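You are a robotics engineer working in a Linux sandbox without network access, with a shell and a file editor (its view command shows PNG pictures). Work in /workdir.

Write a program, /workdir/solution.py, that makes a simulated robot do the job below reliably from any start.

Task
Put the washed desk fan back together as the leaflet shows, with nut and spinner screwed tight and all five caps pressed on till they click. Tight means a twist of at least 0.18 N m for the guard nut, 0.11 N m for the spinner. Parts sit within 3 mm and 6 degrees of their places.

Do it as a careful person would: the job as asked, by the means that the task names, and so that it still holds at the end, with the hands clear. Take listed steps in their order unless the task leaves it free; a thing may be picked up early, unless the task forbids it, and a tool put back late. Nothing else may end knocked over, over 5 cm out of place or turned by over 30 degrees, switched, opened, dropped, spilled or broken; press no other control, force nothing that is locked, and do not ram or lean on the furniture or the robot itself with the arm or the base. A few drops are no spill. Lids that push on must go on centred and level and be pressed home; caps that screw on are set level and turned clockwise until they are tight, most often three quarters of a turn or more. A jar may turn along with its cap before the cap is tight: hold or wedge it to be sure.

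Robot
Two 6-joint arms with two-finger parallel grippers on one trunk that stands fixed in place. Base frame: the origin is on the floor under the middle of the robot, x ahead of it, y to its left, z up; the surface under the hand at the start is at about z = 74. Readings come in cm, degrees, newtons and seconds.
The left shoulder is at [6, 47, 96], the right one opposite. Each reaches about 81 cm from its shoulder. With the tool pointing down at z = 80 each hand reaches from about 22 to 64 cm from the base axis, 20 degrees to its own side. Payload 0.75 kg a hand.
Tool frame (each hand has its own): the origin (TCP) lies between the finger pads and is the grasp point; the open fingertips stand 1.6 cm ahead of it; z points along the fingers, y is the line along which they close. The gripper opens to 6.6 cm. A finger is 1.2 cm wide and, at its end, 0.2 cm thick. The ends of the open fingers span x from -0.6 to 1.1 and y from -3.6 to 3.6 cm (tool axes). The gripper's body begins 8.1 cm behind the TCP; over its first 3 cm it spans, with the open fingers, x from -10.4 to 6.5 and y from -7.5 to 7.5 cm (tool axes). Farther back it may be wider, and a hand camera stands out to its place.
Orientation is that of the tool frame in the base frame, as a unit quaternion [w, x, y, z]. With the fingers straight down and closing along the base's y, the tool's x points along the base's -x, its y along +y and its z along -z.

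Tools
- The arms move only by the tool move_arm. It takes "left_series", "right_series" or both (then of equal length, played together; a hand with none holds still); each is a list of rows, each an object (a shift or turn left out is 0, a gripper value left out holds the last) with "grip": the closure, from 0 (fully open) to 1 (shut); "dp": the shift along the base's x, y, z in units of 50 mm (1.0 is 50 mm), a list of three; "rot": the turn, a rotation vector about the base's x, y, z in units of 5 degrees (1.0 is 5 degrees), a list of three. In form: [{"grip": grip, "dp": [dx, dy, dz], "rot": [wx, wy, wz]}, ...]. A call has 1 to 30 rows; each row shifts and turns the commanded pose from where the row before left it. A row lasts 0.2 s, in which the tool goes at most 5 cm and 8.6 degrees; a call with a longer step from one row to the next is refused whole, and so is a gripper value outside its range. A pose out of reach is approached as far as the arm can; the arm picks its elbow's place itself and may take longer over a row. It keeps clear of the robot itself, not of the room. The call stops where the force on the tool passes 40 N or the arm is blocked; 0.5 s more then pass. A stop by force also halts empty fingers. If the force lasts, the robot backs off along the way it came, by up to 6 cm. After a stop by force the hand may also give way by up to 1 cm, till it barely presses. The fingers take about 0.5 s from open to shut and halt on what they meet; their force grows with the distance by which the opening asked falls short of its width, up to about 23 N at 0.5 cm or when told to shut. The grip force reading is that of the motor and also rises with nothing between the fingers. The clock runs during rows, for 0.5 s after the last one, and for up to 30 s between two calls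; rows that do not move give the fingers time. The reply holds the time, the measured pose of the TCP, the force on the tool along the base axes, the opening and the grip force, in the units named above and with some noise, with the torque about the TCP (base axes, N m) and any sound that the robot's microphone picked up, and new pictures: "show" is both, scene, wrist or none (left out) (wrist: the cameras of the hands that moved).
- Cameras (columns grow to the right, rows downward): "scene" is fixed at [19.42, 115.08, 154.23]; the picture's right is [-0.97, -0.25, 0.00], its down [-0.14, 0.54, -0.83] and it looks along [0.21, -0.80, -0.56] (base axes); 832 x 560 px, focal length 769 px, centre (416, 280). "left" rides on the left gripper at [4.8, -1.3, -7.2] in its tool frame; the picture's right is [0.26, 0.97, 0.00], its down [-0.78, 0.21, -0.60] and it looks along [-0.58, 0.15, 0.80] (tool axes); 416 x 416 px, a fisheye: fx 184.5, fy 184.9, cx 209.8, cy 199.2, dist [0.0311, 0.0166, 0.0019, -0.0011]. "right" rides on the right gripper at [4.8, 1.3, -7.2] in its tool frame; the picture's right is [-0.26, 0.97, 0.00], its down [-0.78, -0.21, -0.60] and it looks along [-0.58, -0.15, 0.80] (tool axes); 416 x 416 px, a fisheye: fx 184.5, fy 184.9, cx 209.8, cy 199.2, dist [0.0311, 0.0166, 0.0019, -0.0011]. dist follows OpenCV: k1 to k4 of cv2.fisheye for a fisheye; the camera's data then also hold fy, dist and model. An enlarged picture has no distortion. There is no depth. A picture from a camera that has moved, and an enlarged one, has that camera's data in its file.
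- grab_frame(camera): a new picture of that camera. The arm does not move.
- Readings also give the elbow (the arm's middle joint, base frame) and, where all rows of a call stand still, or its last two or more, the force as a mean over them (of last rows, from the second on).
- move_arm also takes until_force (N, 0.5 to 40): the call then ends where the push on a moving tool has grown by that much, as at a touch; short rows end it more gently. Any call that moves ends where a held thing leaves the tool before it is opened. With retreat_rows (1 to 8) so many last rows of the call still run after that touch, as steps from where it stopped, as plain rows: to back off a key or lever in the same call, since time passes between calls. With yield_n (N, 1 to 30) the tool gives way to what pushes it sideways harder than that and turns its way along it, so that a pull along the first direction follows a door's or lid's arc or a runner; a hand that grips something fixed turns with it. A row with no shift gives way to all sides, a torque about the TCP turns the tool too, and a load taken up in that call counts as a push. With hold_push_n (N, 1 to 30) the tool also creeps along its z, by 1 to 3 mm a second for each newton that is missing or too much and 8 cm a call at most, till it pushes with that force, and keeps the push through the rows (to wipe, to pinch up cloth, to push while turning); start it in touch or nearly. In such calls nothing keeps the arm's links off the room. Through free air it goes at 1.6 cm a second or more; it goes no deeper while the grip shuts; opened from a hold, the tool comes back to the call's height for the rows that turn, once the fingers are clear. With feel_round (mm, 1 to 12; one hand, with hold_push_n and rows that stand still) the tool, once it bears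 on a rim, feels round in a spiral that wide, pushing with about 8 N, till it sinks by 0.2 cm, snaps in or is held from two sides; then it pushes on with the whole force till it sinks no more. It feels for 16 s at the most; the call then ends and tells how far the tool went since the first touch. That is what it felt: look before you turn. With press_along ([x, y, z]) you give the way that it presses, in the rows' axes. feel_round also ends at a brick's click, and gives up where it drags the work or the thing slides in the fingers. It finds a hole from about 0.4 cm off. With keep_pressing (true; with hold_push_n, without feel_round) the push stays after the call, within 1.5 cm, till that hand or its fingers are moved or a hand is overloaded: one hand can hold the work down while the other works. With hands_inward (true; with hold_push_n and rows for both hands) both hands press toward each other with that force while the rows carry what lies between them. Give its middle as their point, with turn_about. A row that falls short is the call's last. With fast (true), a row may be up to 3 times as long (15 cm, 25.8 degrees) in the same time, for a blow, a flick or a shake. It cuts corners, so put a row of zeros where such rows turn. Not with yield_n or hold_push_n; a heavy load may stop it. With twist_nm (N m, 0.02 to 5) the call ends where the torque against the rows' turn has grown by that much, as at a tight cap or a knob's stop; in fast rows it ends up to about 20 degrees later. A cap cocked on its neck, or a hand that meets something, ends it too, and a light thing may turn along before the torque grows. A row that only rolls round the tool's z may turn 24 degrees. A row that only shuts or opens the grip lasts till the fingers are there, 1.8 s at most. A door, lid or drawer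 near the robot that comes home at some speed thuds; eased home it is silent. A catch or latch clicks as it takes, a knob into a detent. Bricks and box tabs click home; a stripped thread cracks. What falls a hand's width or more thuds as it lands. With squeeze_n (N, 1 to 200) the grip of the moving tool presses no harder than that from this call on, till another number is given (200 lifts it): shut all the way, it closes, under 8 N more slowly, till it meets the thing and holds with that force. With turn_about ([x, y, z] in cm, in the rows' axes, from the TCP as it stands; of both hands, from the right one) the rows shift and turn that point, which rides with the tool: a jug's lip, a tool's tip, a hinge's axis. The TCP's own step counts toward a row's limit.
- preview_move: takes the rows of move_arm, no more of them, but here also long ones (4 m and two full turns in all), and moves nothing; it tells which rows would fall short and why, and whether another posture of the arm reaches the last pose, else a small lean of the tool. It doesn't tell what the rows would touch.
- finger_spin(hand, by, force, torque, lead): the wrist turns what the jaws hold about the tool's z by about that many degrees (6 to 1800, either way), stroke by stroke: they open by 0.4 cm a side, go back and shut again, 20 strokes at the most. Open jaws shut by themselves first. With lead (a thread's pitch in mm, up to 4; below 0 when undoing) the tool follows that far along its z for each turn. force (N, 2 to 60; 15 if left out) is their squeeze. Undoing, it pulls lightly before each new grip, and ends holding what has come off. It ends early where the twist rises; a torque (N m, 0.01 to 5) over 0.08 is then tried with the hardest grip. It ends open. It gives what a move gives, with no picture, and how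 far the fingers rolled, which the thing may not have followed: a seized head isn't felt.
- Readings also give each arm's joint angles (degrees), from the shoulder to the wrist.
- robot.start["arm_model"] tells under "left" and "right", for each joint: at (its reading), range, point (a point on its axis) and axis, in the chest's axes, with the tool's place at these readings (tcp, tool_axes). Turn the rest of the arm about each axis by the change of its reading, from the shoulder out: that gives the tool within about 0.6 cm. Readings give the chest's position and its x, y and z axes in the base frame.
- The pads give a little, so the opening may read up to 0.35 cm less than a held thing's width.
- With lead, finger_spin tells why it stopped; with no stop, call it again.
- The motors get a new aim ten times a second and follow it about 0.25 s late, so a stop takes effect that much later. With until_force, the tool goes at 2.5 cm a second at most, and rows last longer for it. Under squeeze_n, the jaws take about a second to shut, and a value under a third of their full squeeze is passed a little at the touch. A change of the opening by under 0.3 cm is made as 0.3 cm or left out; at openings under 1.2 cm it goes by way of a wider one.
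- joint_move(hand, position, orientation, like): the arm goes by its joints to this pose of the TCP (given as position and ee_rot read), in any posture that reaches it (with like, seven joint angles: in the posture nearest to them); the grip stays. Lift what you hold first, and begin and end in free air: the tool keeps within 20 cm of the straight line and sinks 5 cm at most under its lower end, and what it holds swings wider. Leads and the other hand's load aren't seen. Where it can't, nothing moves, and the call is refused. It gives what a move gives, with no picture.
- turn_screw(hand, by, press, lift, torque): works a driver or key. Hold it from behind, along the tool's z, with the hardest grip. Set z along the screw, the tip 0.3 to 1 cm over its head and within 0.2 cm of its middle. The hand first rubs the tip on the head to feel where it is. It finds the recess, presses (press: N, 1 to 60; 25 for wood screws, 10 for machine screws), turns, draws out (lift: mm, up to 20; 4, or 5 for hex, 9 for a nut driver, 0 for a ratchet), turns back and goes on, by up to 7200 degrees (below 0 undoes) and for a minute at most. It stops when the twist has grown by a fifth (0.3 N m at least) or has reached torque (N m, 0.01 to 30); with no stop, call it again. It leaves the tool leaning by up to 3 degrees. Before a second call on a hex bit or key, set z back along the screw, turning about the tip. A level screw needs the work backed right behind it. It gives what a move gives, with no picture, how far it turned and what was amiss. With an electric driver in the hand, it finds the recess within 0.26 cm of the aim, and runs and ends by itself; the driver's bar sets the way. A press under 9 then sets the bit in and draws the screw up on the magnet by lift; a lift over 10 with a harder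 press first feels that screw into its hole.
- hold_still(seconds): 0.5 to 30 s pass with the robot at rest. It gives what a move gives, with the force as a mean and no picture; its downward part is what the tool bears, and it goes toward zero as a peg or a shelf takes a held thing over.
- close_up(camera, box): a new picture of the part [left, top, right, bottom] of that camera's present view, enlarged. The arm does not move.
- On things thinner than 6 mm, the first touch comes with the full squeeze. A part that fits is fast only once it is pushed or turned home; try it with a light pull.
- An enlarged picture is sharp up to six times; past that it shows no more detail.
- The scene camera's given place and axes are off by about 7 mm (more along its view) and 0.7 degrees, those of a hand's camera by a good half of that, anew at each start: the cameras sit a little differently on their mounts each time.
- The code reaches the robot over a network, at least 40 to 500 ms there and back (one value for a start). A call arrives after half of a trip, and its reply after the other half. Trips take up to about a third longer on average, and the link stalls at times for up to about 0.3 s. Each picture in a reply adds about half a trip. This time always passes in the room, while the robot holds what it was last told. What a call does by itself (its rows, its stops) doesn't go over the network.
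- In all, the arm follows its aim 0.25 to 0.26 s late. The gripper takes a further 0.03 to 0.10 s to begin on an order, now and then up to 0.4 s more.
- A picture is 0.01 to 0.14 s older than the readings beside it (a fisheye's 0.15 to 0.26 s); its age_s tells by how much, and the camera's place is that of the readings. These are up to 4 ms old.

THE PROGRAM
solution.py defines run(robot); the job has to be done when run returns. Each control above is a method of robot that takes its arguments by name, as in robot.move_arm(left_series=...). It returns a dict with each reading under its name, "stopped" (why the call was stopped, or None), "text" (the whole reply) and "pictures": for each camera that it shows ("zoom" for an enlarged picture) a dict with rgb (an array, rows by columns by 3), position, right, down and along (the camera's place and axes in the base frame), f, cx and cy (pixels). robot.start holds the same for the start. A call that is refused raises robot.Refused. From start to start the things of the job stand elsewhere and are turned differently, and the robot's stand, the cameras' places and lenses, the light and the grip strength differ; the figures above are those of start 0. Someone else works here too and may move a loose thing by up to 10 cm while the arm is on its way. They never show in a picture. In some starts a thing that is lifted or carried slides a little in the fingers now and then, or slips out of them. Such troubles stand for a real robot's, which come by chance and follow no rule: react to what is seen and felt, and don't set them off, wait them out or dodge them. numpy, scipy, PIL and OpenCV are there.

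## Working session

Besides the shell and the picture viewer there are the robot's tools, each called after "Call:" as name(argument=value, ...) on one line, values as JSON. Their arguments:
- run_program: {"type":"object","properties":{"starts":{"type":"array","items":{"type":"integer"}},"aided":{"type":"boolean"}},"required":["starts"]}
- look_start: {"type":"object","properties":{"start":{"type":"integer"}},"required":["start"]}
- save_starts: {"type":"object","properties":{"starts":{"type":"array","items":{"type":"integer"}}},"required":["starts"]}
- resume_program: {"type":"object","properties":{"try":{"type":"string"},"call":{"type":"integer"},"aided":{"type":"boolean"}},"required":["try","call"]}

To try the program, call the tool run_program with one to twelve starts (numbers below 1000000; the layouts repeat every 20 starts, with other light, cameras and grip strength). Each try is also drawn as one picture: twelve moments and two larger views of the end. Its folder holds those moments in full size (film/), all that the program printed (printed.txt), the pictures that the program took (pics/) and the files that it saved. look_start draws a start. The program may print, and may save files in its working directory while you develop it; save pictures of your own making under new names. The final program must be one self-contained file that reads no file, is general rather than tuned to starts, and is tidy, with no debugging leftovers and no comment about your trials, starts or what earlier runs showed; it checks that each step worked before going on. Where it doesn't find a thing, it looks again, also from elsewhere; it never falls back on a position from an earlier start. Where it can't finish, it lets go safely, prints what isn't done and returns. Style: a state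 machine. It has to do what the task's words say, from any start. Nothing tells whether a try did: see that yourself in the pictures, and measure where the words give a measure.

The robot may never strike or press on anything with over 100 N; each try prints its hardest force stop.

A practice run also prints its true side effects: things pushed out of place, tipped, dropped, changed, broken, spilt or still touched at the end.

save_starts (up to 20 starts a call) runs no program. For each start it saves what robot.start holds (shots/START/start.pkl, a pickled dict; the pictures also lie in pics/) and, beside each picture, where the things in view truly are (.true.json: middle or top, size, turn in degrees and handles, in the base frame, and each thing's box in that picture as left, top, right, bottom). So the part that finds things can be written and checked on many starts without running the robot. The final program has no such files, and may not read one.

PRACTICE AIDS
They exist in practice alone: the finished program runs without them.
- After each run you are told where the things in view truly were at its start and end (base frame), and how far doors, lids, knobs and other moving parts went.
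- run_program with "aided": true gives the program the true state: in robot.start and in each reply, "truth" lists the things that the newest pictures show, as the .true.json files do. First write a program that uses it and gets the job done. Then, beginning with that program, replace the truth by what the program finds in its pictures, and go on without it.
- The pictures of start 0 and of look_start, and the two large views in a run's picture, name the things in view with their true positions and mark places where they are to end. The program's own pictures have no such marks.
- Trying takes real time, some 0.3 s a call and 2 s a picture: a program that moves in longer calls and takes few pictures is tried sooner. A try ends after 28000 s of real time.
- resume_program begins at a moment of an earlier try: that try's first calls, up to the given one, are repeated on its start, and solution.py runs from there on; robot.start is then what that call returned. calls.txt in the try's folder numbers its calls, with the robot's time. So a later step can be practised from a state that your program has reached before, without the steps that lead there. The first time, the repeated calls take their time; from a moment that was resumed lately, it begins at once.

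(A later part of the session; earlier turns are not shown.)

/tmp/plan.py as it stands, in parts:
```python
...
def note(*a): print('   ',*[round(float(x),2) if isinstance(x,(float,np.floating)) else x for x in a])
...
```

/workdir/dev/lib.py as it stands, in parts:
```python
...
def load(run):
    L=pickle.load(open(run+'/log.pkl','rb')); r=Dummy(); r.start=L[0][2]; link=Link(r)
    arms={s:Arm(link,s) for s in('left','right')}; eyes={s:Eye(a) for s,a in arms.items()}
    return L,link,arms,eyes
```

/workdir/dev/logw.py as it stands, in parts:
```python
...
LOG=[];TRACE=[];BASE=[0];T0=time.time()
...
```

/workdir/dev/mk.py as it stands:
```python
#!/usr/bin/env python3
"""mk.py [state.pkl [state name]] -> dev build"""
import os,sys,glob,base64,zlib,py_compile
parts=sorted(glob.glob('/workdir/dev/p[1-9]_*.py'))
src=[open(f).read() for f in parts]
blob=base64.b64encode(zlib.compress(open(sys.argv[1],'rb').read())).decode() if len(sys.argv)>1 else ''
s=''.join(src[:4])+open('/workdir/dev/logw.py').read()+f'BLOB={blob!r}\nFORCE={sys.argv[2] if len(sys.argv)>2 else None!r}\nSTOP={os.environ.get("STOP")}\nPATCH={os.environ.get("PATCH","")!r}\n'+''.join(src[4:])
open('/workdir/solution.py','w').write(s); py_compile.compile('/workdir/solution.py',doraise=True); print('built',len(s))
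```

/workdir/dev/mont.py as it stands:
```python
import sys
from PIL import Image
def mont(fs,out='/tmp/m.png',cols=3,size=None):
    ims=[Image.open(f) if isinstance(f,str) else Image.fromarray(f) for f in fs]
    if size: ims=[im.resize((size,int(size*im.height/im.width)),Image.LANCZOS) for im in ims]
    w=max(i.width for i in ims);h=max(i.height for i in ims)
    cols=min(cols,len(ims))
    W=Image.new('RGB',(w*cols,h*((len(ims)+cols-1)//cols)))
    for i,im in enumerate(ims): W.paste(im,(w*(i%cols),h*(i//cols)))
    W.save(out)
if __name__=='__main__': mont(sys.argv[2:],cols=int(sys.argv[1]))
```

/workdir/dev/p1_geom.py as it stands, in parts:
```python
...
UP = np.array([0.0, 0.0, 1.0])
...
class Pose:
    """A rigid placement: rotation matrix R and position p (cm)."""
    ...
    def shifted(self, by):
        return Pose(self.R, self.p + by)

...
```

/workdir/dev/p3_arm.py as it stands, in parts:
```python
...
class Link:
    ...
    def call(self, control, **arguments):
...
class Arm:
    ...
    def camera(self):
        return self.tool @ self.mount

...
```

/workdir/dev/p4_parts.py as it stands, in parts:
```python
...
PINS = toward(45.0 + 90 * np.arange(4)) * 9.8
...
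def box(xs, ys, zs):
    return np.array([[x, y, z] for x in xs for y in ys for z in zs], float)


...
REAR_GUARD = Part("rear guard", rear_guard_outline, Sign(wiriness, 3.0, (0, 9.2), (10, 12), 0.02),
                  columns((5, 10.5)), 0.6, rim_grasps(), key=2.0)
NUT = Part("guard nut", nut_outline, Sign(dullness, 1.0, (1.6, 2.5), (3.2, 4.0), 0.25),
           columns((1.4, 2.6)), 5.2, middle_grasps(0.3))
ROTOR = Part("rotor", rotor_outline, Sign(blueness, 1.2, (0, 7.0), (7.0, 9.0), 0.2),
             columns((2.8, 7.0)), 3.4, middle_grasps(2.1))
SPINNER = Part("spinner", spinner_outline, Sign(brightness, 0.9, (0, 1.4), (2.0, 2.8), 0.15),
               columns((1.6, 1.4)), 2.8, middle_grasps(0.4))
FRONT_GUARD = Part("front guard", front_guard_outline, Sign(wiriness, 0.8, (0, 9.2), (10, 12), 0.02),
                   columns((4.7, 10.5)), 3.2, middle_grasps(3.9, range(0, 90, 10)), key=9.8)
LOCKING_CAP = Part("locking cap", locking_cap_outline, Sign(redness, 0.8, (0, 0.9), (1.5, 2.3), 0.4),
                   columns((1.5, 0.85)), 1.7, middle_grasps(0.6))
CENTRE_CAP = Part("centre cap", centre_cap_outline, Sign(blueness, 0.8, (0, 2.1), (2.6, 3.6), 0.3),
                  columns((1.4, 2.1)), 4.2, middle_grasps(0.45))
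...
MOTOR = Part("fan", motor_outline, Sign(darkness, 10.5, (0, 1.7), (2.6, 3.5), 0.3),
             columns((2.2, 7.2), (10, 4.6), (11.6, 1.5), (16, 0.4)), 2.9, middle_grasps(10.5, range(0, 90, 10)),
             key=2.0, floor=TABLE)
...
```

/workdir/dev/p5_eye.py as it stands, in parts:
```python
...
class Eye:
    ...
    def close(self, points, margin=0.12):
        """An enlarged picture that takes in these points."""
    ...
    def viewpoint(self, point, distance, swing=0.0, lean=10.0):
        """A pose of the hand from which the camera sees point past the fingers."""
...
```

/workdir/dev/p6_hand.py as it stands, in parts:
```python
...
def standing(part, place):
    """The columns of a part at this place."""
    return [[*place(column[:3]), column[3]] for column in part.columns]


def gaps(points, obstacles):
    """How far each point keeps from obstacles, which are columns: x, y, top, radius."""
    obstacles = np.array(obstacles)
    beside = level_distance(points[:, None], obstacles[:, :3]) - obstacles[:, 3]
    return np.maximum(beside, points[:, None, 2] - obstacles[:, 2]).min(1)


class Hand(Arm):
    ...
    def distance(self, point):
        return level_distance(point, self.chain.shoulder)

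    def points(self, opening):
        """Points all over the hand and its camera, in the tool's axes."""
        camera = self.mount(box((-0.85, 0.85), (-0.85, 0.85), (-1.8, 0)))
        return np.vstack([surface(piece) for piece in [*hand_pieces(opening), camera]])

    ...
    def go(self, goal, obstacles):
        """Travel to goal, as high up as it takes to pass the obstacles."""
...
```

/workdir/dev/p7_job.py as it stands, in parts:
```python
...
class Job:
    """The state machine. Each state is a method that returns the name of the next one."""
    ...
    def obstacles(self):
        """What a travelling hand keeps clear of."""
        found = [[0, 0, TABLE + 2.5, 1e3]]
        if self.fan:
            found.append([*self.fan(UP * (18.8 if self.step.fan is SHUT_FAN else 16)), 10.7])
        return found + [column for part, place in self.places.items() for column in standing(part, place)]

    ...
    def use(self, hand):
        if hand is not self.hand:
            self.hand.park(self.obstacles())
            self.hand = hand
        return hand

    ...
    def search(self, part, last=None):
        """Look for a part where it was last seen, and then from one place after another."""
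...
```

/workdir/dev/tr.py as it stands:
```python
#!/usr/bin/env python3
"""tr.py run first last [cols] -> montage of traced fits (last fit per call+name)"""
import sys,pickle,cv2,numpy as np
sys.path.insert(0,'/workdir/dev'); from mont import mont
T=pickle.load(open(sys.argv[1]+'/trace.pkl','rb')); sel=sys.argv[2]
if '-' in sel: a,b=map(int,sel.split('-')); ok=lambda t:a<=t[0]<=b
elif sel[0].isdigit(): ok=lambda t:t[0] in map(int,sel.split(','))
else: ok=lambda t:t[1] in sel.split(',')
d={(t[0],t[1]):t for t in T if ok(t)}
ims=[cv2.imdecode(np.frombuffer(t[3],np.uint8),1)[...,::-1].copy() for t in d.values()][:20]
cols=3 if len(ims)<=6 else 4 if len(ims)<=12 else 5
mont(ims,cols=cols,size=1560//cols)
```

View /tmp/m.png

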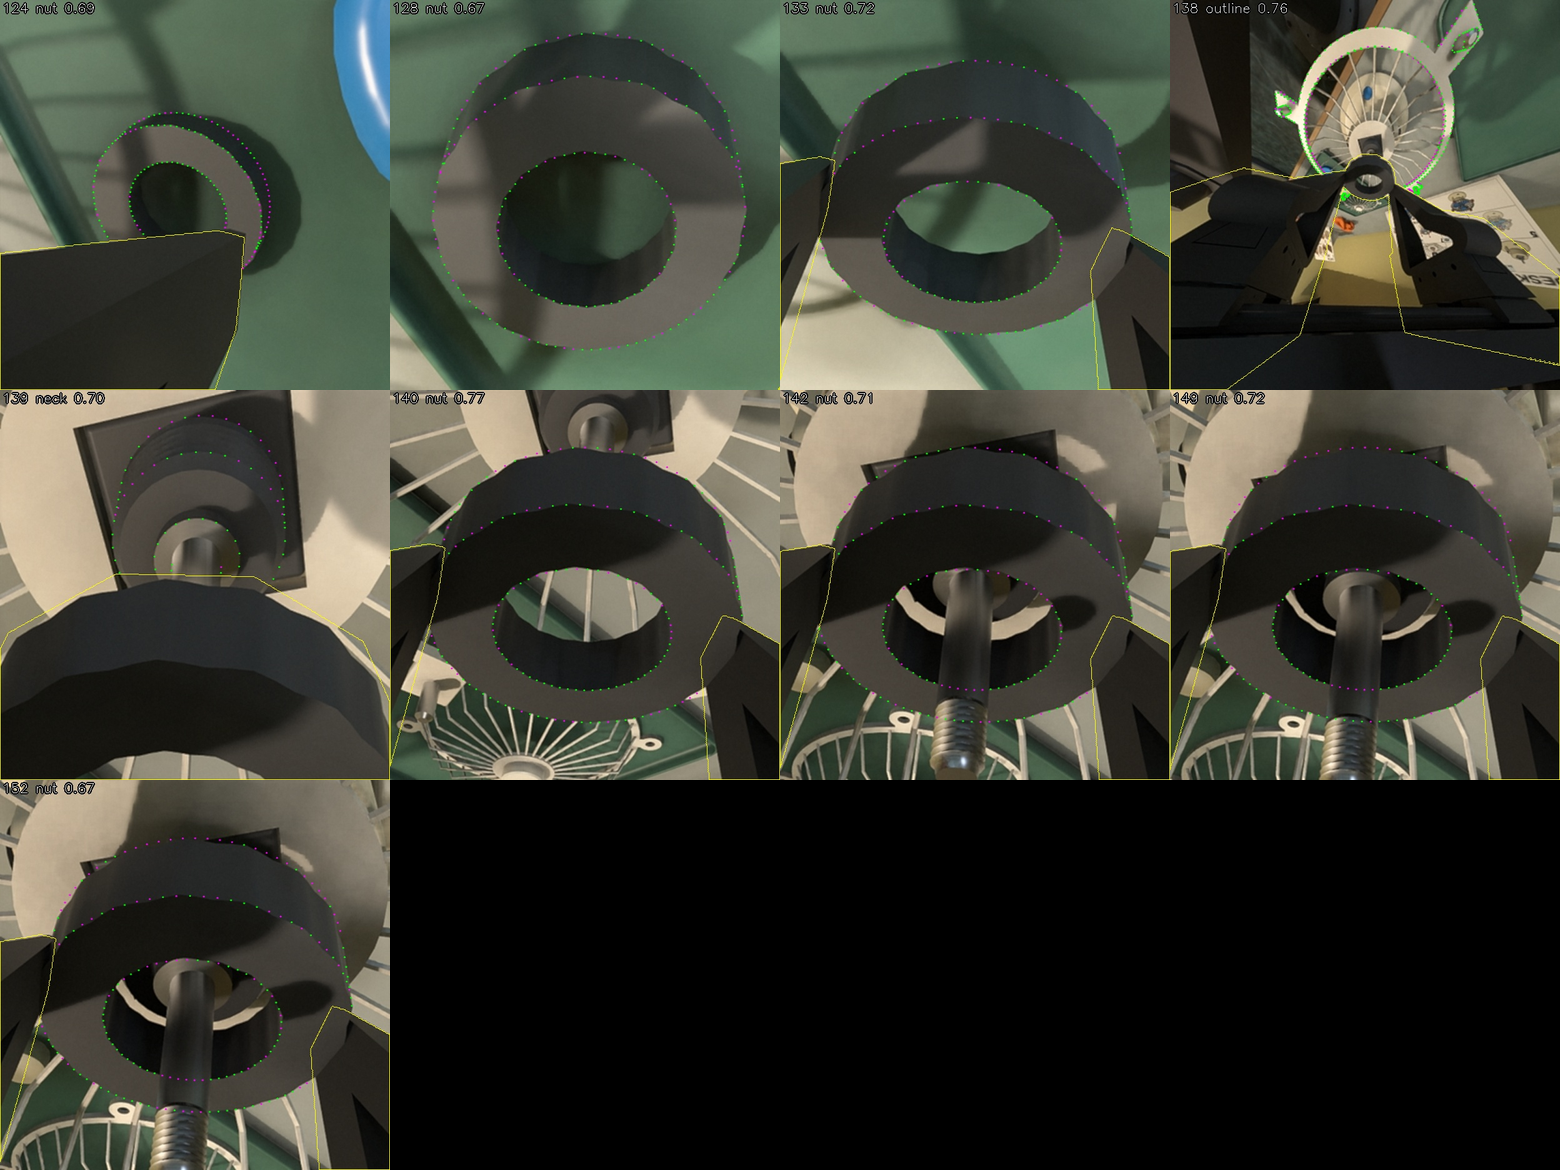

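```bash
cd /workdir && OMP_NUM_THREADS=1 python3 dev/nud.py; cat runs/015_start25/calls.txt | sed -n 95,112p
```

```text
79 -0.48 -0.69 -0.69 -0.69 > -0.02 |  0.12  0.20  0.69  0.59 >  0.41 |  0.41  0.24  0.21  0.24 >  0.02 | w,e [0.03 0.02]
86 -0.76 -0.14  0.17 -0.31 >  0.06 |  0.00 -0.06 -0.22 -0.13 > -0.29 |  0.50  0.39 -0.48 -0.36 > -0.90 | w,e [0.02 0.98]
98 -0.69 -0.82 -0.82 -0.82 > -0.00 | -0.02  0.06  0.11  0.07 >  0.01 |  0.13  0.12 -0.03  0.09 > -0.32 | w,e [ 0.02 -0.03]
99 -0.82 -0.82 -0.82 -0.82 > -0.01 |  0.06 -0.02 -0.06 -0.03 >  0.00 |  0.41  0.39  0.64  0.52 >  0.00 | w,e [-0. -0.]
100 -0.81 -0.82 -0.82 -0.82 > -0.01 | -0.03 -0.02 -0.06 -0.03 >  0.00 |  0.52  0.39  0.64  0.53 >  0.00 | w,e [-0. -0.]
101 -0.81 -0.82 -0.82 -0.82 > -0.01 | -0.03 -0.02 -0.07 -0.03 >  0.00 |  0.52  0.39  0.65  0.53 >  0.00 | w,e [-0. -0.]
102 -0.81 -0.82 -0.82 -0.82 > -0.02 | -0.03 -0.02 -0.07 -0.03 > -0.00 |  0.52  0.39  0.65  0.53 > -0.02 | w,e [0.   0.02]
105 -0.80 -0.29  0.10 -0.36 >  0.44 | -0.03  0.01  0.01  0.01 > -0.10 |  0.55  0.39  0.51  0.40 >  0.42 | w,e [ 0.   -0.11]
106 -0.81 -0.29  0.10 -0.36 >  0.17 |  0.11  0.09  0.23  0.17 > -0.00 | -0.02  0.12 -0.26 -0.14 > -0.31 | w,e [-0.01 -0.03]
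107 -0.53 -0.29  0.08 -0.38 >  0.13 |  0.17  0.09  0.24  0.17 >  0.00 |  0.17  0.12 -0.00  0.12 >  0.21 | w,e [ 0.   -0.07]
108 -0.51 -0.29 -0.03 -0.49 >  0.02 |  0.17  0.09  0.22  0.16 >  0.00 | -0.09  0.12 -0.14 -0.02 > -0.01 | w,e [ 0.01 -0.01]
109 -0.51 -0.29 -0.04 -0.50 >  0.02 |  0.15  0.09  0.20  0.14 >  0.00 | -0.01  0.12 -0.12 -0.00 >  0.03 | w,e [ 0.01 -0.06]
112 -0.52 -0.29  0.07 -0.40 >  0.05 |  0.13  0.01  0.00  0.01 >  0.00 | -0.03  0.12 -0.09  0.03 > -0.02 | w,e [-0.   -0.05]
113 -0.45 -0.29  0.05 -0.42 >  0.02 |  0.01  0.01  0.00  0.01 >  0.00 |  0.05  0.12 -0.01  0.10 >  0.21 | w,e [ 0.01 -0.08]
130 -0.61 -0.71 -0.71 -0.71 >  0.01 |  0.12  0.06  0.17  0.14 >  0.00 | -0.15  0.20  0.48  0.32 >  0.32 | w,e [ 0.   -0.06]
136 -0.77 -0.41  0.08 -0.44 >  0.27 |  0.22  0.15  0.38  0.34 >  0.20 |  0.04 -0.20 -1.45 -1.30 > -0.86 | w,e [-0.2   1.33]
143 -0.81 -1.13 -1.18 -1.06 > -0.04 |  0.33  0.25  0.40  0.35 >  0.00 |  0.22 -0.14 -0.85 -0.70 > -0.58 | w,e [0.   0.41]
144 -1.02 -0.99 -0.99 -0.99 >  0.03 |  0.35  0.32  0.48  0.42 >  0.00 | -0.12 -0.18 -0.29 -0.14 > -0.33 | w,e [ 0.01 -0.03]
145 -1.02 -0.40 -0.15 -0.67 > -0.02 |  0.42  0.32  0.45  0.39 >  0.10 |  0.19  0.17  0.46  0.31 >  0.37 | w,e [-0.    0.09]
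146 -0.65 -0.99 -0.99 -0.99 >  0.03 |  0.29  0.28  0.33  0.29 >  0.00 | -0.06 -0.18 -0.41 -0.26 > -0.28 | w,e [ 0.01 -0.09]
147 -1.02 -0.99 -0.99 -0.99 > -0.07 |  0.29  0.26  0.28  0.27 >  0.10 |  0.02  0.17  0.41  0.26 > -0.10 | w,e [-0.    0.11]
148 -0.92 -0.40 -0.16 -0.68 > -0.01 |  0.17  0.18  0.09  0.15 >  0.00 |  0.36  0.17  0.33  0.18 >  0.45 | w,e [0.01 0.07]
150 -0.67 -0.40  0.01 -0.51 >  0.16 |  0.14  0.18  0.03  0.09 > -0.21 | -0.27 -0.18 -0.76 -0.60 > -0.90 | w,e [-0.02 -0.02]
151 -0.67 -0.40  0.00 -0.51 > -0.01 |  0.29  0.32  0.46  0.40 >  0.10 |  0.30  0.17  0.53  0.38 >  0.35 | w,e [-0.01  0.03]
68 -3.17 -2.65 -3.03 -2.44 > -0.08 |  0.36  0.32  1.21  1.09 >  0.89 | -0.12 -0.61 -1.48 -1.34 > -1.00 | w,e [-0.03  0.31]
77 -0.76 -0.37  0.36 -0.21 >  0.66 | -0.02  0.09  0.13  0.08 >  0.10 |  0.00 -0.30 -2.53 -2.40 > -2.14 | w,e [-0.    1.58]
88 -0.69 -0.42 -0.13 -0.60 >  0.29 | -0.22  0.15  0.35  0.20 >  0.21 |  0.42  0.21  0.47  0.40 >  0.35 | w,e [ 0.02 -0.07]
99 -0.99 -1.14 -1.14 -1.14 > -0.01 | -0.11 -0.19 -0.37 -0.22 > -0.20 |  0.37  0.44  0.65  0.58 >  0.28 | w,e [-0.   -0.04]
103 -0.91 -0.56 -0.18 -0.69 >  0.26 | -0.08 -0.23 -0.39 -0.26 > -0.21 |  0.26  0.42  0.55  0.47 >  0.06 | w,e [-0.03 -0.01]
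104 -0.95 -1.14 -1.13 -1.13 > -0.01 | -0.04  0.08  0.29  0.15 >  0.00 |  0.41  0.39  0.46  0.40 >  0.10 | w,e [ 0.01 -0.01]
105 -1.13 -1.13 -1.13 -1.13 > -0.01 |  0.15  0.08  0.27  0.13 >  0.00 |  0.30  0.28  0.23  0.28 > -0.02 | w,e [ 0.   -0.03]
106 -1.13 -1.13 -1.13 -1.13 > -0.02 |  0.13  0.08  0.26  0.13 >  0.00 |  0.29  0.36  0.40  0.37 >  0.01 | w,e [-0. -0.]
107 -1.11 -1.13 -1.13 -1.13 >  0.02 |  0.13  0.08  0.26  0.13 >  0.01 |  0.36  0.37  0.41  0.37 >  0.02 | w,e [ 0.02 -0.07]
112 -1.15 -0.55 -0.21 -0.72 >  0.35 |  0.12  0.08  0.22  0.09 >  0.29 |  0.35  0.26  0.20  0.26 > -0.03 | w,e [-0.02 -0.01]
113 -1.07 -0.55 -0.21 -0.72 >  0.04 | -0.21 -0.23 -0.39 -0.25 > -0.10 |  0.29  0.24  0.05  0.13 > -0.18 | w,e [ 0.01 -0.01]
114 -0.76 -0.56 -0.21 -0.72 >  0.04 | -0.16 -0.23 -0.33 -0.19 > -0.09 |  0.31  0.34  0.34  0.34 > -0.32 | w,e [0.02 0.19]
115 -0.76 -0.56 -0.21 -0.72 >  0.05 | -0.10 -0.23 -0.34 -0.21 > -0.31 |  0.66  0.38  0.43  0.38 > -0.08 | w,e [0.08 0.2 ]
116 -0.77 -0.55 -0.21 -0.72 >  0.03 |  0.10  0.08  0.19  0.06 > -0.01 |  0.46  0.24  0.02  0.10 > -0.08 | w,e [0.08 0.05]
131 -1.07 -1.19 -1.19 -1.19 > -0.07 | -0.07 -0.23 -0.35 -0.22 > -0.40 |  0.03  0.18  0.47  0.38 >  0.34 | w,e [-0.01  0.04]
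132 -1.12 -0.67 -0.44 -0.89 >  0.01 |  0.19  0.08  0.44  0.30 > -0.00 |  0.04 -0.03 -0.26 -0.16 >  0.09 | w,e [-0.   -0.01]
133 -0.90 -1.18 -1.19 -1.19 > -0.02 |  0.31  0.08  0.45  0.32 >  0.20 | -0.26 -0.03 -0.24 -0.15 > -0.09 | w,e [-0.01  0.01]
144 -0.91 -0.61 -0.32 -0.88 >  0.11 |  0.09  0.18  0.48  0.37 >  0.39 |  0.31  0.07 -0.01  0.07 >  0.27 | w,e [-0.01  0.07]
145 -0.98 -1.24 -1.25 -1.25 > -0.03 | -0.02 -0.07 -0.19 -0.08 > -0.09 | -0.20  0.07 -0.36 -0.28 > -0.30 | w,e [ 0.04 -0.01]
146 -1.22 -1.25 -1.25 -1.25 >  0.00 |  0.01 -0.07 -0.22 -0.11 > -0.00 |  0.02  0.07 -0.02  0.06 > -0.01 | w,e [-0.   -0.02]
164 -0.89 -0.55 -0.15 -0.71 >  0.20 | -0.22 -0.18 -0.46 -0.34 > -0.42 | -0.45 -0.14 -1.09 -1.06 > -0.63 | w,e [0.14 0.46]
165 -0.92 -0.53 -0.21 -0.77 >  0.05 |  0.08 -0.09 -0.23 -0.12 >  0.03 | -0.42 -0.29 -0.55 -0.49 > -0.40 | w,e [-0.    0.03]
166 -0.82 -0.54 -0.25 -0.81 >  0.40 | -0.15 -0.09 -0.27 -0.15 > -0.30 | -0.09 -0.15 -0.03 -0.09 >  0.28 | w,e [-0.01 -0.12]
167 -1.22 -1.83 -2.21 -1.64 > -0.07 |  0.15  0.17  0.41  0.29 >  0.40 | -0.37 -0.26 -0.31 -0.27 > -0.44 | w,e [-0.    0.04]
168 -1.57 -1.83 -2.15 -1.58 > -0.04 | -0.11 -0.09 -0.31 -0.20 > -0.00 |  0.16 -0.15  0.21  0.15 >  0.12 | w,e [-0.01  0.01]
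169 -1.54 -1.83 -2.12 -1.55 > -0.02 | -0.20 -0.09 -0.29 -0.17 >  0.00 |  0.03 -0.15  0.08  0.02 >  0.04 | w,e [ 0.01 -0.03]
95 182.1 s grab_frame
96 182.2 s close_up
97 184.5 s move_arm
98 186.0 s move_arm
99 187.6 s move_arm
100 189.2 s move_arm
101 190.8 s move_arm
102 192.3 s move_arm
103 192.4 s grab_frame
104 192.5 s close_up
105 194.4 s move_arm
106 195.9 s move_arm
107 197.5 s move_arm
108 199.1 s move_arm
109 200.7 s move_arm
110 200.7 s grab_frame
111 200.8 s close_up
112 202.7 s move_arm
```

```bash
cd /workdir/dev && python3 - <<'E'
s=open('mk.py').read()
s=s.replace("+''.join(src[4:])\n","+''.join(src[4:])+(open(os.environ['EXP']).read() if 'EXP' in os.environ else '')\n")
open('mk.py','w').write(s)
E
cat > x_views.py <<'E'

def exp(self):
    DATA=[]
    def views(hand,name,place,zs,r,poses):
        for d,sw,ln in poses:
            g=hand.eye.viewpoint(place(UP*zs[1]),d,sw,ln)
            pts=hand.points(hand.opening)
            obst=[[0,0,76,1e3]]+standing(MOTOR,self.fan)+[c for p,a in self.places.items() for c in standing(p,a)]
            while gaps(g(pts),obst).min()<0.6: g=g.shifted(UP*.3)
            hand.go(g,self.obstacles())
            self.link.call('hold_still',seconds=.5)
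            v=hand.eye.close(place(box((-r,r),(-r,r),zs)),0.03)
            DATA.append((name,hand.side,LOG[-1][2]['pictures']['zoom'],v.hidden,hand.camera.R,hand.camera.p,place.R,place.p,LOG[-1][2].get('truth')))
            note(name,hand.camera.p-place.p)
        pickle.dump(DATA,open('data.pkl','wb'))
    P=[(11,0,0),(10,0,32),(10,60,28),(10,-60,28),(22,0,10),(12,0,-25)]
    for hand,parts in ((self.left,(NUT,ROTOR,REAR_GUARD,MOTOR)),(self.right,(SPINNER,LOCKING_CAP,CENTRE_CAP,FRONT_GUARD))):
        self.use(hand)
        for part in parts:
          try:
            place=self.search(part,self.places.get(part) if part is not MOTOR else self.fan).upright
            if part is ROTOR: self.places[part]=place
            if part is REAR_GUARD:
                pin=min(PINS,key=lambda p:hand.distance(place(p)))
                views(hand,'pin',place@Pose(p=pin),(3.2,5),1,P)
            elif part is MOTOR: views(hand,'neck',place,(10,16),2,P[:4]); views(hand,'tip',place,(14.5,16),.6,P[1:4])
            elif part is FRONT_GUARD: views(hand,'hub',place,(3.3,4.7),2.4,P)
            else: views(hand,part.name,place,(0,part.height),part.width/2,P)
          except Trouble as e: note('trouble',e)
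    return 'done'
Job.exp=exp
E
EXP=x_views.py ./mk.py ../runs/014_start25/state_54_bring_fan.pkl exp
```

```text
built 78719
```

Call:
resume_program(try="014_start25", call=54, aided=true)

```text
start 25: the program ran to its end; ended at 642 s after 241 calls; force stops 0; side effects: none; picture: runs/016_start25/film.png
truly, at the start (base frame, cm): fan motor middle [47.7, 0.9, 82.0], turned -96.0 degrees; rear guard middle [57.9, 23.2, 76.9], turned -90.0 degrees; fan rotor middle [41.0, 29.1, 75.8], turned -90.0 degrees; front guard middle [56.1, -25.1, 76.7], turned -89.0 degrees; guard nut middle [42.9, 16.8, 75.1], turned -90.0 degrees; spinner middle [42.1, -18.8, 75.2], turned -89.0 degrees; centre cap middle [35.6, -19.9, 75.1], turned -89.0 degrees; locking cap middle [42.2, -26.8, 75.1], turned -89.0 degrees; locking cap middle [42.2, -32.8, 75.1], turned -89.0 degrees; locking cap middle [36.2, -26.9, 75.1], turned -89.0 degrees; locking cap middle [36.2, -32.9, 75.1], turned -89.0 degrees; guard tray middle [48.7, -27.2, 74.7], turned -89.0 degrees; rotor tray middle [50.4, 25.7, 74.7], turned -90.0 degrees
truly, at the end (base frame, cm): fan motor middle [47.7, 0.9, 82.0], turned -96.0 degrees; rear guard middle [57.9, 23.2, 76.9], turned -90.0 degrees; fan rotor middle [41.0, 29.1, 75.8], turned -90.0 degrees; front guard middle [56.1, -25.1, 76.7], turned -89.0 degrees; guard nut middle [42.9, 16.8, 75.1], turned -90.0 degrees; spinner middle [42.1, -18.8, 75.2], turned -89.0 degrees; centre cap middle [35.6, -19.9, 75.1], turned -89.0 degrees; locking cap middle [42.2, -26.8, 75.1], turned -89.0 degrees; locking cap middle [42.2, -32.8, 75.1], turned -89.0 degrees; locking cap middle [36.2, -26.9, 75.1], turned -89.0 degrees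; locking cap middle [36.2, -32.9, 75.1], turned -89.0 degrees; guard tray middle [48.7, -27.2, 74.7], turned -89.0 degrees; desk fan leaflet middle [81.8, -0.3, 87.3], turned -87.0 degrees; rotor tray middle [50.4, 25.7, 74.7], turned -90.0 degrees; orange cloth middle [71.3, -57.0, 76.6], its own corners [[78.7, -60.7, 74.3], [70.4, -52.2, 74.3], [61.6, -51.5, 74.3], [71.2, -69.4, 74.3]], 28% lying open
1] tilt 0.01 yaw -0.46
[109]      fit rear_guard 0.9 1579 [57.9  23.17 74.42] d [ 0.  0. -0.] tilt 0.01 yaw -0.46
[112] pin [-2.31  0.89 15.7 ]
[117] pin [-6.47  2.39 12.26]
[123] pin [-4.66 -4.22 12.78]
[129] pin [-1.24  6.34 12.52]
[132] pin [-7.89  3.01 25.25]
[136] pin [ 2.46 -1.   17.03]
[140]      fit motor 0.81 384 [47.7   0.85 73.73] d [ 0.2  -0.4  -0.27] tilt 0.15 yaw 83.36
[140]      fit motor 0.75 762 [47.67  0.93 73.84] d [-0.03  0.08  0.11] tilt 0.09 yaw 84.17
[140]      fit motor 0.75 764 [47.67  0.92 73.84] d [ 0. -0. -0.] tilt 0.08 yaw 83.88
[143] neck [-6.87  7.34 26.28]
[146] neck [-5.35  5.87 23.11]
[149] neck [-9.34  2.68 23.36]
[155] neck [-2.58  9.89 23.49]
[158] tip [-5.33  6.   23.22]
[161] tip [-9.24  2.75 23.22]
[167] tip [-2.58  9.83 23.58]
[171]      fit spinner 0.77 276 [ 41.94 -18.83  74.36] d [-0.06 -0.08  0.  ] tilt 0.11 yaw 0.0
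[171]      fit spinner 0.77 138 [ 41.94 -18.83  74.36] d [ 0.  0. -0.] tilt 0.2 yaw 0.0
[175] spinner [-1.86 -1.39 14.5 ]
[180] spinner [-5.42 -4.35 10.88]
[185] spinner [ 0.89 -6.45  9.26]
[191] spinner [-5.85  2.59  9.41]
[196] spinner [-6.63 -5.11 22.01]
[200] spinner [ 2.34  1.48 13.34]
[204]      fit locking_cap 0.88 300 [ 42.09 -26.78  74.37] d [ 0.09 -0.03  0.01] tilt 0.07 yaw -0.0
[204]      fit locking_cap 0.97 150 [ 42.09 -26.78  74.4 ] d [-0.01 -0.    0.03] tilt 0.14 yaw -0.0
[208] locking cap [-1.98 -1.12 14.45]
[213] locking cap [-6.1  -3.37 10.64]
[218] locking cap [ 0.01 -6.34 11.16]
[224] locking cap [-5.46  3.38 11.  ]
[229] locking cap [-7.22 -4.05 21.98]
[233] locking cap [ 2.63  1.12 13.21]
[237]      fit centre_cap 0.79 402 [ 35.49 -19.82  74.31] d [-0.01  0.18 -0.05] tilt 0.16 yaw 0.0
[237]      fit centre_cap 0.95 201 [ 35.49 -19.81  74.29] d [ 0.    0.01 -0.02] tilt 0.31 yaw 0.0
[241] centre cap [-1.64 -1.58 12.14]
[246] centre cap [-5.23 -4.52  8.69]
[252] centre cap [ 1.44 -6.32  8.94]
[258] centre cap [-6.06  1.99  9.26]
[263] centre cap [-6.07 -5.58 21.87]
[267] centre cap [ 2.3   1.6  13.16]
[271]      fit front_guard 0.91 766 [ 56.09 -25.11  74.36] d [0.09 0.39 0.  ] tilt 0.37 yaw 0.65
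[271]      fit front_guard 0.87 1532 [ 56.09 -25.14  74.36] d [-0.   -0.03 -0.  ] tilt 0.11 yaw 0.68
[271]      fit front_guard 0.87 1532 [ 56.09 -25.14  74.36] d [-0. -0. -0.] tilt 0.11 yaw 0.68
[274] hub [-5.07 -2.23 15.28]
[277] hub [-6.3  -2.73 12.12]
[282] hub [-0.71 -6.47 12.16]
[288] hub [-5.26  3.69 12.34]
[291] hub [-7.51 -3.16 25.3 ]
[295] hub [ 2.45  0.77 16.22]
wall 368 cpu 21
```

```bash
cd /workdir/dev && cat > /tmp/v.py <<'E'
exec(open('/workdir/dev/lib.py').read())
D=pickle.load(open('/workdir/runs/016_start25/data.pkl','rb'))
print([(i,d[0]) for i,d in enumerate(D)])
for d in D[::6]:
    print([ (t['name'],t.get('size'),t.get('foot_top_z')) for t in d[-1]])
sel=[d for n in ('guard nut','rotor','pin','neck','tip','spinner','locking cap','centre cap','hub') for d in [x for x in D if x[0]==n][2:3]]
mont([np.array(d[2]['rgb']) for d in sel],cols=3,size=520)
E
python3 /tmp/v.py
```

```text
[(0, 'guard nut'), (1, 'guard nut'), (2, 'guard nut'), (3, 'guard nut'), (4, 'guard nut'), (5, 'guard nut'), (6, 'pin'), (7, 'pin'), (8, 'pin'), (9, 'pin'), (10, 'pin'), (11, 'pin'), (12, 'neck'), (13, 'neck'), (14, 'neck'), (15, 'neck'), (16, 'tip'), (17, 'tip'), (18, 'tip'), (19, 'spinner'), (20, 'spinner'), (21, 'spinner'), (22, 'spinner'), (23, 'spinner'), (24, 'spinner'), (25, 'locking cap'), (26, 'locking cap'), (27, 'locking cap'), (28, 'locking cap'), (29, 'locking cap'), (30, 'locking cap'), (31, 'centre cap'), (32, 'centre cap'), (33, 'centre cap'), (34, 'centre cap'), (35, 'centre cap'), (36, 'centre cap'), (37, 'hub'), (38, 'hub'), (39, 'hub'), (40, 'hub'), (41, 'hub'), (42, 'hub')]
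[('fan motor', [14.4, 14.4, 16.0], [74.0, 90.0]), ('rear guard', [17.8, 17.8, 5.0], [74.4, 79.4]), ('fan rotor', [12.5, 13.4, 2.8], [74.4, 77.2]), ('front guard', [17.8, 17.8, 4.7], [74.4, 79.1]), ('guard nut', [5.2, 5.2, 1.4], [74.4, 75.7]), ('spinner', [2.8, 2.8, 1.6], [74.4, 76.0]), ('centre cap', [4.2, 4.2, 1.4], [74.4, 75.7]), ('locking cap', [1.7, 1.7, 1.5], [74.4, 75.9]), ('locking cap', [1.7, 1.7, 1.5], [74.4, 75.9]), ('locking cap', [1.7, 1.7, 1.5], [74.4, 75.9]), ('locking cap', [1.7, 1.7, 1.5], [74.4, 75.9]), ('rotor tray', [27.0, 36.0, 1.4], [74.0, 75.4]), ('guard tray', [27.0, 36.0, 1.4], [74.0, 75.4]), ('polish tin', [5.6, 5.6, 3.2], [74.0, 77.2]), ('steel wool box', [10.0, 5.2, 4.0], [74.0, 78.0]), ('desk fan leaflet', [42.0, 19.3, 26.5], [74.0, 100.5])]
[('fan motor', [14.4, 14.4, 16.0], [74.0, 90.0]), ('rear guard', [17.8, 17.8, 5.0], [74.4, 79.4]), ('fan rotor', [12.5, 13.4, 2.8], [74.4, 77.2]), ('front guard', [17.8, 17.8, 4.7], [74.4, 79.1]), ('guard nut', [5.2, 5.2, 1.4], [74.4, 75.7]), ('spinner', [2.8, 2.8, 1.6], [74.4, 76.0]), ('centre cap', [4.2, 4.2, 1.4], [74.4, 75.7]), ('locking cap', [1.7, 1.7, 1.5], [74.4, 75.9]), ('locking cap', [1.7, 1.7, 1.5], [74.4, 75.9]), ('locking cap', [1.7, 1.7, 1.5], [74.4, 75.9]), ('locking cap', [1.7, 1.7, 1.5], [74.4, 75.9]), ('rotor tray', [27.0, 36.0, 1.4], [74.0, 75.4]), ('guard tray', [27.0, 36.0, 1.4], [74.0, 75.4]), ('polish tin', [5.6, 5.6, 3.2], [74.0, 77.2]), ('steel wool box', [10.0, 5.2, 4.0], [74.0, 78.0]), ('desk fan leaflet', [42.0, 19.3, 26.5], [74.0, 100.5])]
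[('fan motor', [14.4, 14.4, 16.0], [74.0, 90.0]), ('rear guard', [17.8, 17.8, 5.0], [74.4, 79.4]), ('fan rotor', [12.5, 13.4, 2.8], [74.4, 77.2]), ('front guard', [17.8, 17.8, 4.7], [74.4, 79.1]), ('guard nut', [5.2, 5.2, 1.4], [74.4, 75.7]), ('spinner', [2.8, 2.8, 1.6], [74.4, 76.0]), ('centre cap', [4.2, 4.2, 1.4], [74.4, 75.7]), ('locking cap', [1.7, 1.7, 1.5], [74.4, 75.9]), ('locking cap', [1.7, 1.7, 1.5], [74.4, 75.9]), ('locking cap', [1.7, 1.7, 1.5], [74.4, 75.9]), ('locking cap', [1.7, 1.7, 1.5], [74.4, 75.9]), ('rotor tray', [27.0, 36.0, 1.4], [74.0, 75.4]), ('guard tray', [27.0, 36.0, 1.4], [74.0, 75.4]), ('desk fan leaflet', [42.0, 19.3, 26.5], [74.0, 100.5]), ('polish tin', [5.6, 5.6, 3.2], [74.0, 77.2]), ('steel wool box', [10.0, 5.2, 4.0], [74.0, 78.0])]
[('fan motor', [14.4, 14.4, 16.0], [74.0, 90.0]), ('rear guard', [17.8, 17.8, 5.0], [74.4, 79.4]), ('fan rotor', [12.5, 13.4, 2.8], [74.4, 77.2]), ('front guard', [17.8, 17.8, 4.7], [74.4, 79.1]), ('guard nut', [5.2, 5.2, 1.4], [74.4, 75.7]), ('spinner', [2.8, 2.8, 1.6], [74.4, 76.0]), ('centre cap', [4.2, 4.2, 1.4], [74.4, 75.7]), ('locking cap', [1.7, 1.7, 1.5], [74.4, 75.9]), ('locking cap', [1.7, 1.7, 1.5], [74.4, 75.9]), ('locking cap', [1.7, 1.7, 1.5], [74.4, 75.9]), ('locking cap', [1.7, 1.7, 1.5], [74.4, 75.9]), ('rotor tray', [27.0, 36.0, 1.4], [74.0, 75.4]), ('desk fan leaflet', [42.0, 19.3, 26.5], [74.0, 100.5]), ('guard tray', [27.0, 36.0, 1.4], [74.0, 75.4]), ('polish tin', [5.6, 5.6, 3.2], [74.0, 77.2]), ('steel wool box', [10.0, 5.2, 4.0], [74.0, 78.0])]
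[('fan motor', [14.4, 14.4, 16.0], [74.0, 90.0]), ('rear guard', [17.8, 17.8, 5.0], [74.4, 79.4]), ('fan rotor', [12.5, 13.4, 2.8], [74.4, 77.2]), ('front guard', [17.8, 17.8, 4.7], [74.4, 79.1]), ('guard nut', [5.2, 5.2, 1.4], [74.4, 75.7]), ('spinner', [2.8, 2.8, 1.6], [74.4, 76.0]), ('centre cap', [4.2, 4.2, 1.4], [74.4, 75.7]), ('locking cap', [1.7, 1.7, 1.5], [74.4, 75.9]), ('locking cap', [1.7, 1.7, 1.5], [74.4, 75.9]), ('locking cap', [1.7, 1.7, 1.5], [74.4, 75.9]), ('locking cap', [1.7, 1.7, 1.5], [74.4, 75.9]), ('guard tray', [27.0, 36.0, 1.4], [74.0, 75.4]), ('rotor tray', [27.0, 36.0, 1.4], [74.0, 75.4])]
[('fan motor', [14.4, 14.4, 16.0], [74.0, 90.0]), ('rear guard', [17.8, 17.8, 5.0], [74.4, 79.4]), ('fan rotor', [12.5, 13.4, 2.8], [74.4, 77.2]), ('front guard', [17.8, 17.8, 4.7], [74.4, 79.1]), ('guard nut', [5.2, 5.2, 1.4], [74.4, 75.7]), ('spinner', [2.8, 2.8, 1.6], [74.4, 76.0]), ('centre cap', [4.2, 4.2, 1.4], [74.4, 75.7]), ('locking cap', [1.7, 1.7, 1.5], [74.4, 75.9]), ('locking cap', [1.7, 1.7, 1.5], [74.4, 75.9]), ('locking cap', [1.7, 1.7, 1.5], [74.4, 75.9]), ('locking cap', [1.7, 1.7, 1.5], [74.4, 75.9]), ('guard tray', [27.0, 36.0, 1.4], [74.0, 75.4]), ('rotor tray', [27.0, 36.0, 1.4], [74.0, 75.4]), ('orange cloth', None, None)]
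[('fan motor', [14.4, 14.4, 16.0], [74.0, 90.0]), ('rear guard', [17.8, 17.8, 5.0], [74.4, 79.4]), ('fan rotor', [12.5, 13.4, 2.8], [74.4, 77.2]), ('front guard', [17.8, 17.8, 4.7], [74.4, 79.1]), ('guard nut', [5.2, 5.2, 1.4], [74.4, 75.7]), ('spinner', [2.8, 2.8, 1.6], [74.4, 76.0]), ('centre cap', [4.2, 4.2, 1.4], [74.4, 75.7]), ('locking cap', [1.7, 1.7, 1.5], [74.4, 75.9]), ('locking cap', [1.7, 1.7, 1.5], [74.4, 75.9]), ('locking cap', [1.7, 1.7, 1.5], [74.4, 75.9]), ('locking cap', [1.7, 1.7, 1.5], [74.4, 75.9]), ('guard tray', [27.0, 36.0, 1.4], [74.0, 75.4]), ('rotor tray', [27.0, 36.0, 1.4], [74.0, 75.4])]
[('fan motor', [14.4, 14.4, 16.0], [74.0, 90.0]), ('rear guard', [17.8, 17.8, 5.0], [74.4, 79.4]), ('fan rotor', [12.5, 13.4, 2.8], [74.4, 77.2]), ('front guard', [17.8, 17.8, 4.7], [74.4, 79.1]), ('guard nut', [5.2, 5.2, 1.4], [74.4, 75.7]), ('spinner', [2.8, 2.8, 1.6], [74.4, 76.0]), ('centre cap', [4.2, 4.2, 1.4], [74.4, 75.7]), ('locking cap', [1.7, 1.7, 1.5], [74.4, 75.9]), ('locking cap', [1.7, 1.7, 1.5], [74.4, 75.9]), ('locking cap', [1.7, 1.7, 1.5], [74.4, 75.9]), ('locking cap', [1.7, 1.7, 1.5], [74.4, 75.9]), ('guard tray', [27.0, 36.0, 1.4], [74.0, 75.4]), ('desk fan leaflet', [42.0, 19.3, 26.5], [74.0, 100.5]), ('rotor tray', [27.0, 36.0, 1.4], [74.0, 75.4]), ('orange cloth', None, None)]
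```

View /tmp/m.png

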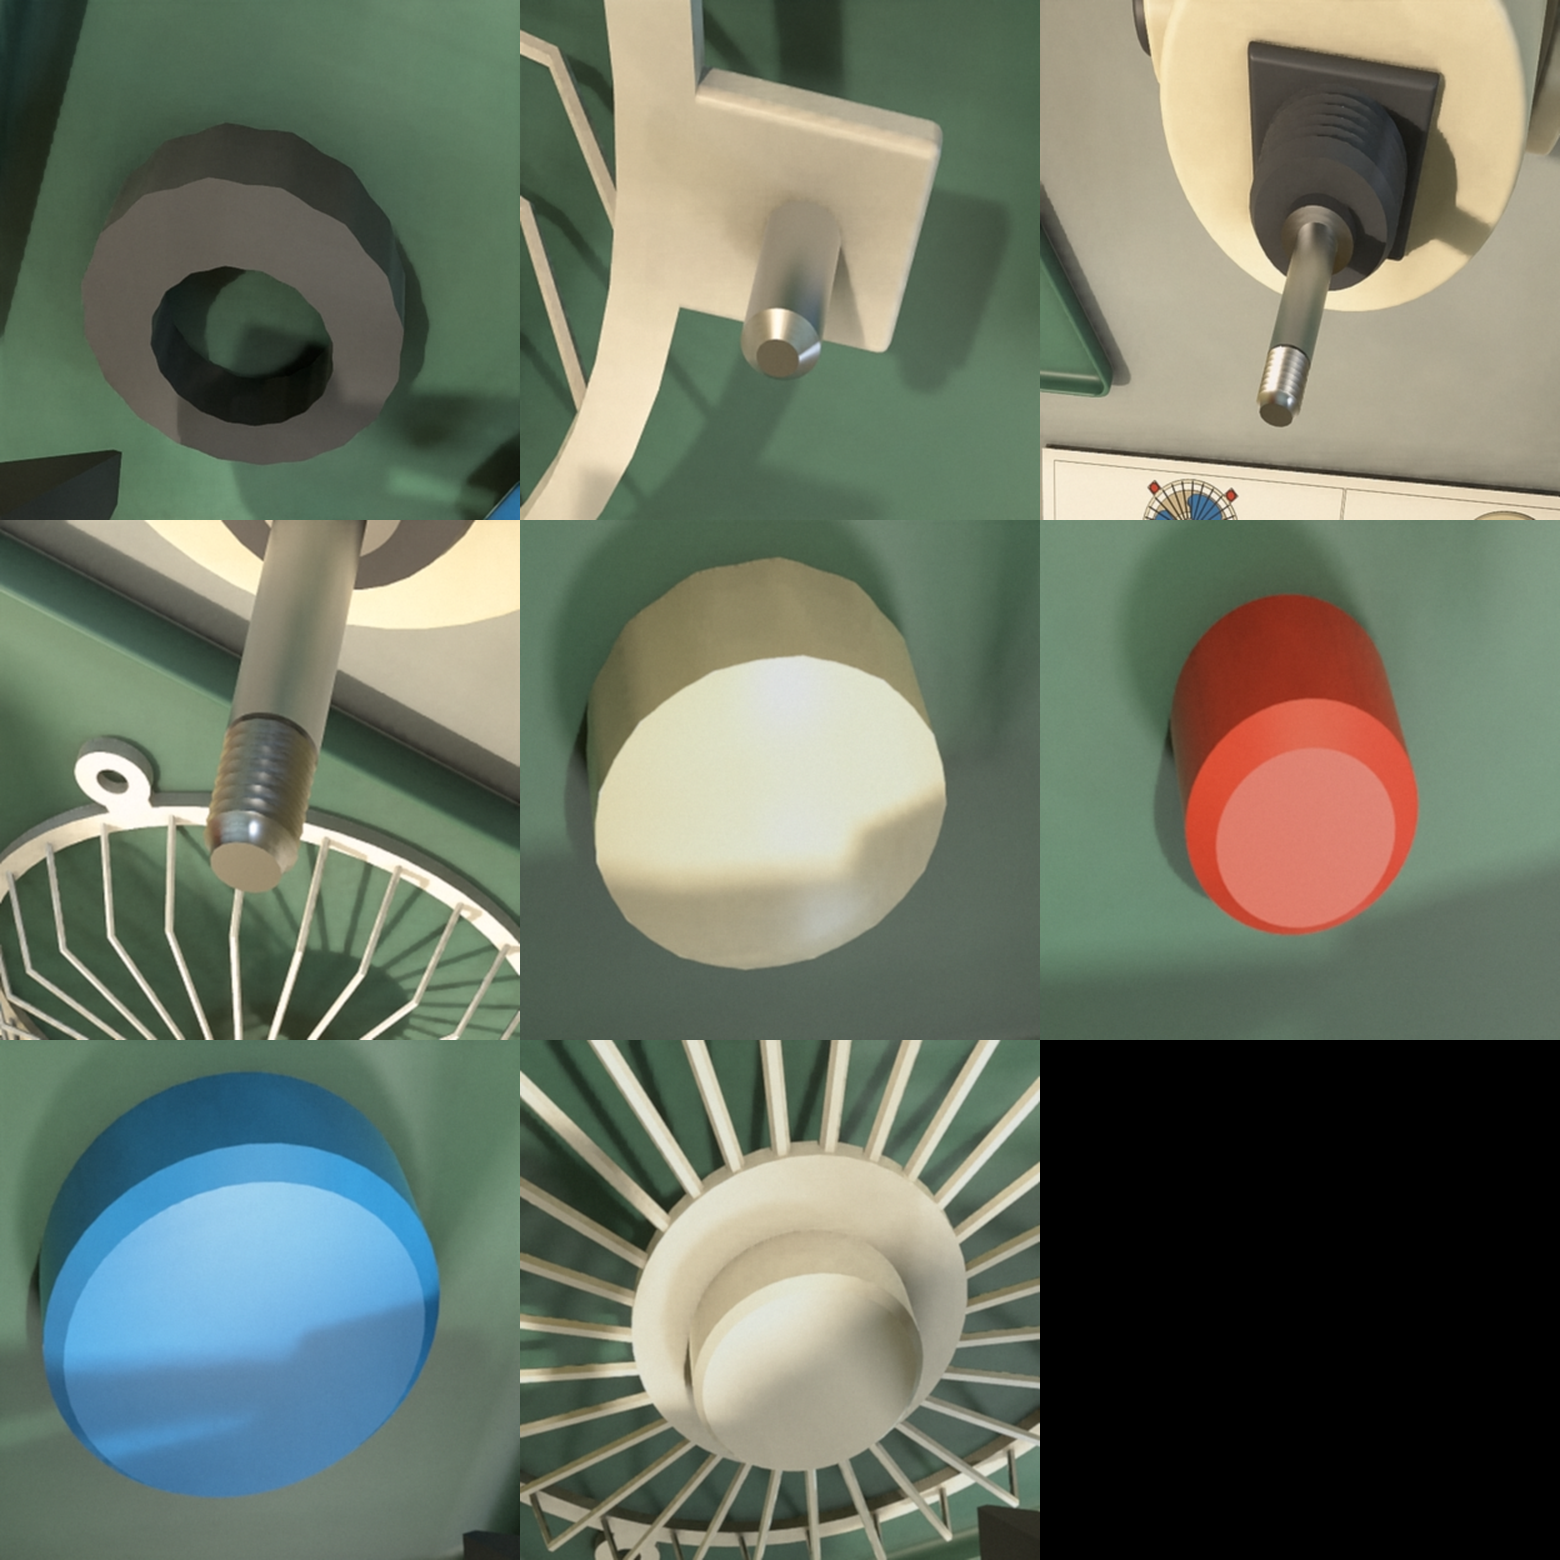

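```bash
cd /workdir && grep -n "rotor\|trouble" runs/016_start25/printed.txt | head -30; python3 dev/tr.py runs/016_start25 rotor
```

```text
10:[91]      fit rotor 0.55 374 [40.82 29.78 74.4 ] d [0.07 0.03 0.04] tilt 0.05 yaw -0.0
11:[91]      fit rotor 0.43 187 [40.81 29.78 74.48] d [-0.01  0.    0.09] tilt 0.12 yaw -0.0
12:[94]      fit rotor 0.55 372 [40.8  29.78 74.37] d [0.05 0.03 0.01] tilt 0.19 yaw -0.0
13:[94]      fit rotor 0.37 186 [40.8  29.78 74.41] d [-0.   -0.01  0.03] tilt 0.27 yaw -0.0
14:[97]      fit rotor 0.53 382 [40.86 29.9  74.39] d [-0.14  0.15  0.03] tilt 0.06 yaw -0.0
15:[97]      fit rotor 0.3 191 [40.85 29.89 74.43] d [-0.01 -0.02  0.05] tilt 0.1 yaw 0.0
16:[100]      fit rotor 0.53 380 [40.85 29.98 74.39] d [0.1  0.23 0.03] tilt 0.09 yaw -0.0
17:[100]      fit rotor 0.32 190 [40.83 29.97 74.44] d [-0.01 -0.01  0.06] tilt 0.11 yaw -0.0
18:[103]      fit rotor 0.51 376 [41.   29.7  74.37] d [-0.   -0.05  0.01] tilt 0.09 yaw 0.0
19:[103]      fit rotor 0.33 188 [41.   29.72 74.4 ] d [0.01 0.02 0.02] tilt 0.05 yaw -0.0
20:[106]      fit rotor 0.42 330 [40.98 29.8  74.37] d [-0.77  0.8   0.01] tilt 0.12 yaw -0.0
21:[106]      fit rotor 0.25 190 [40.99 29.79 74.38] d [ 0.01 -0.01  0.01] tilt 0.25 yaw 0.0
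22:[106] trouble the rotor is not to be found
```

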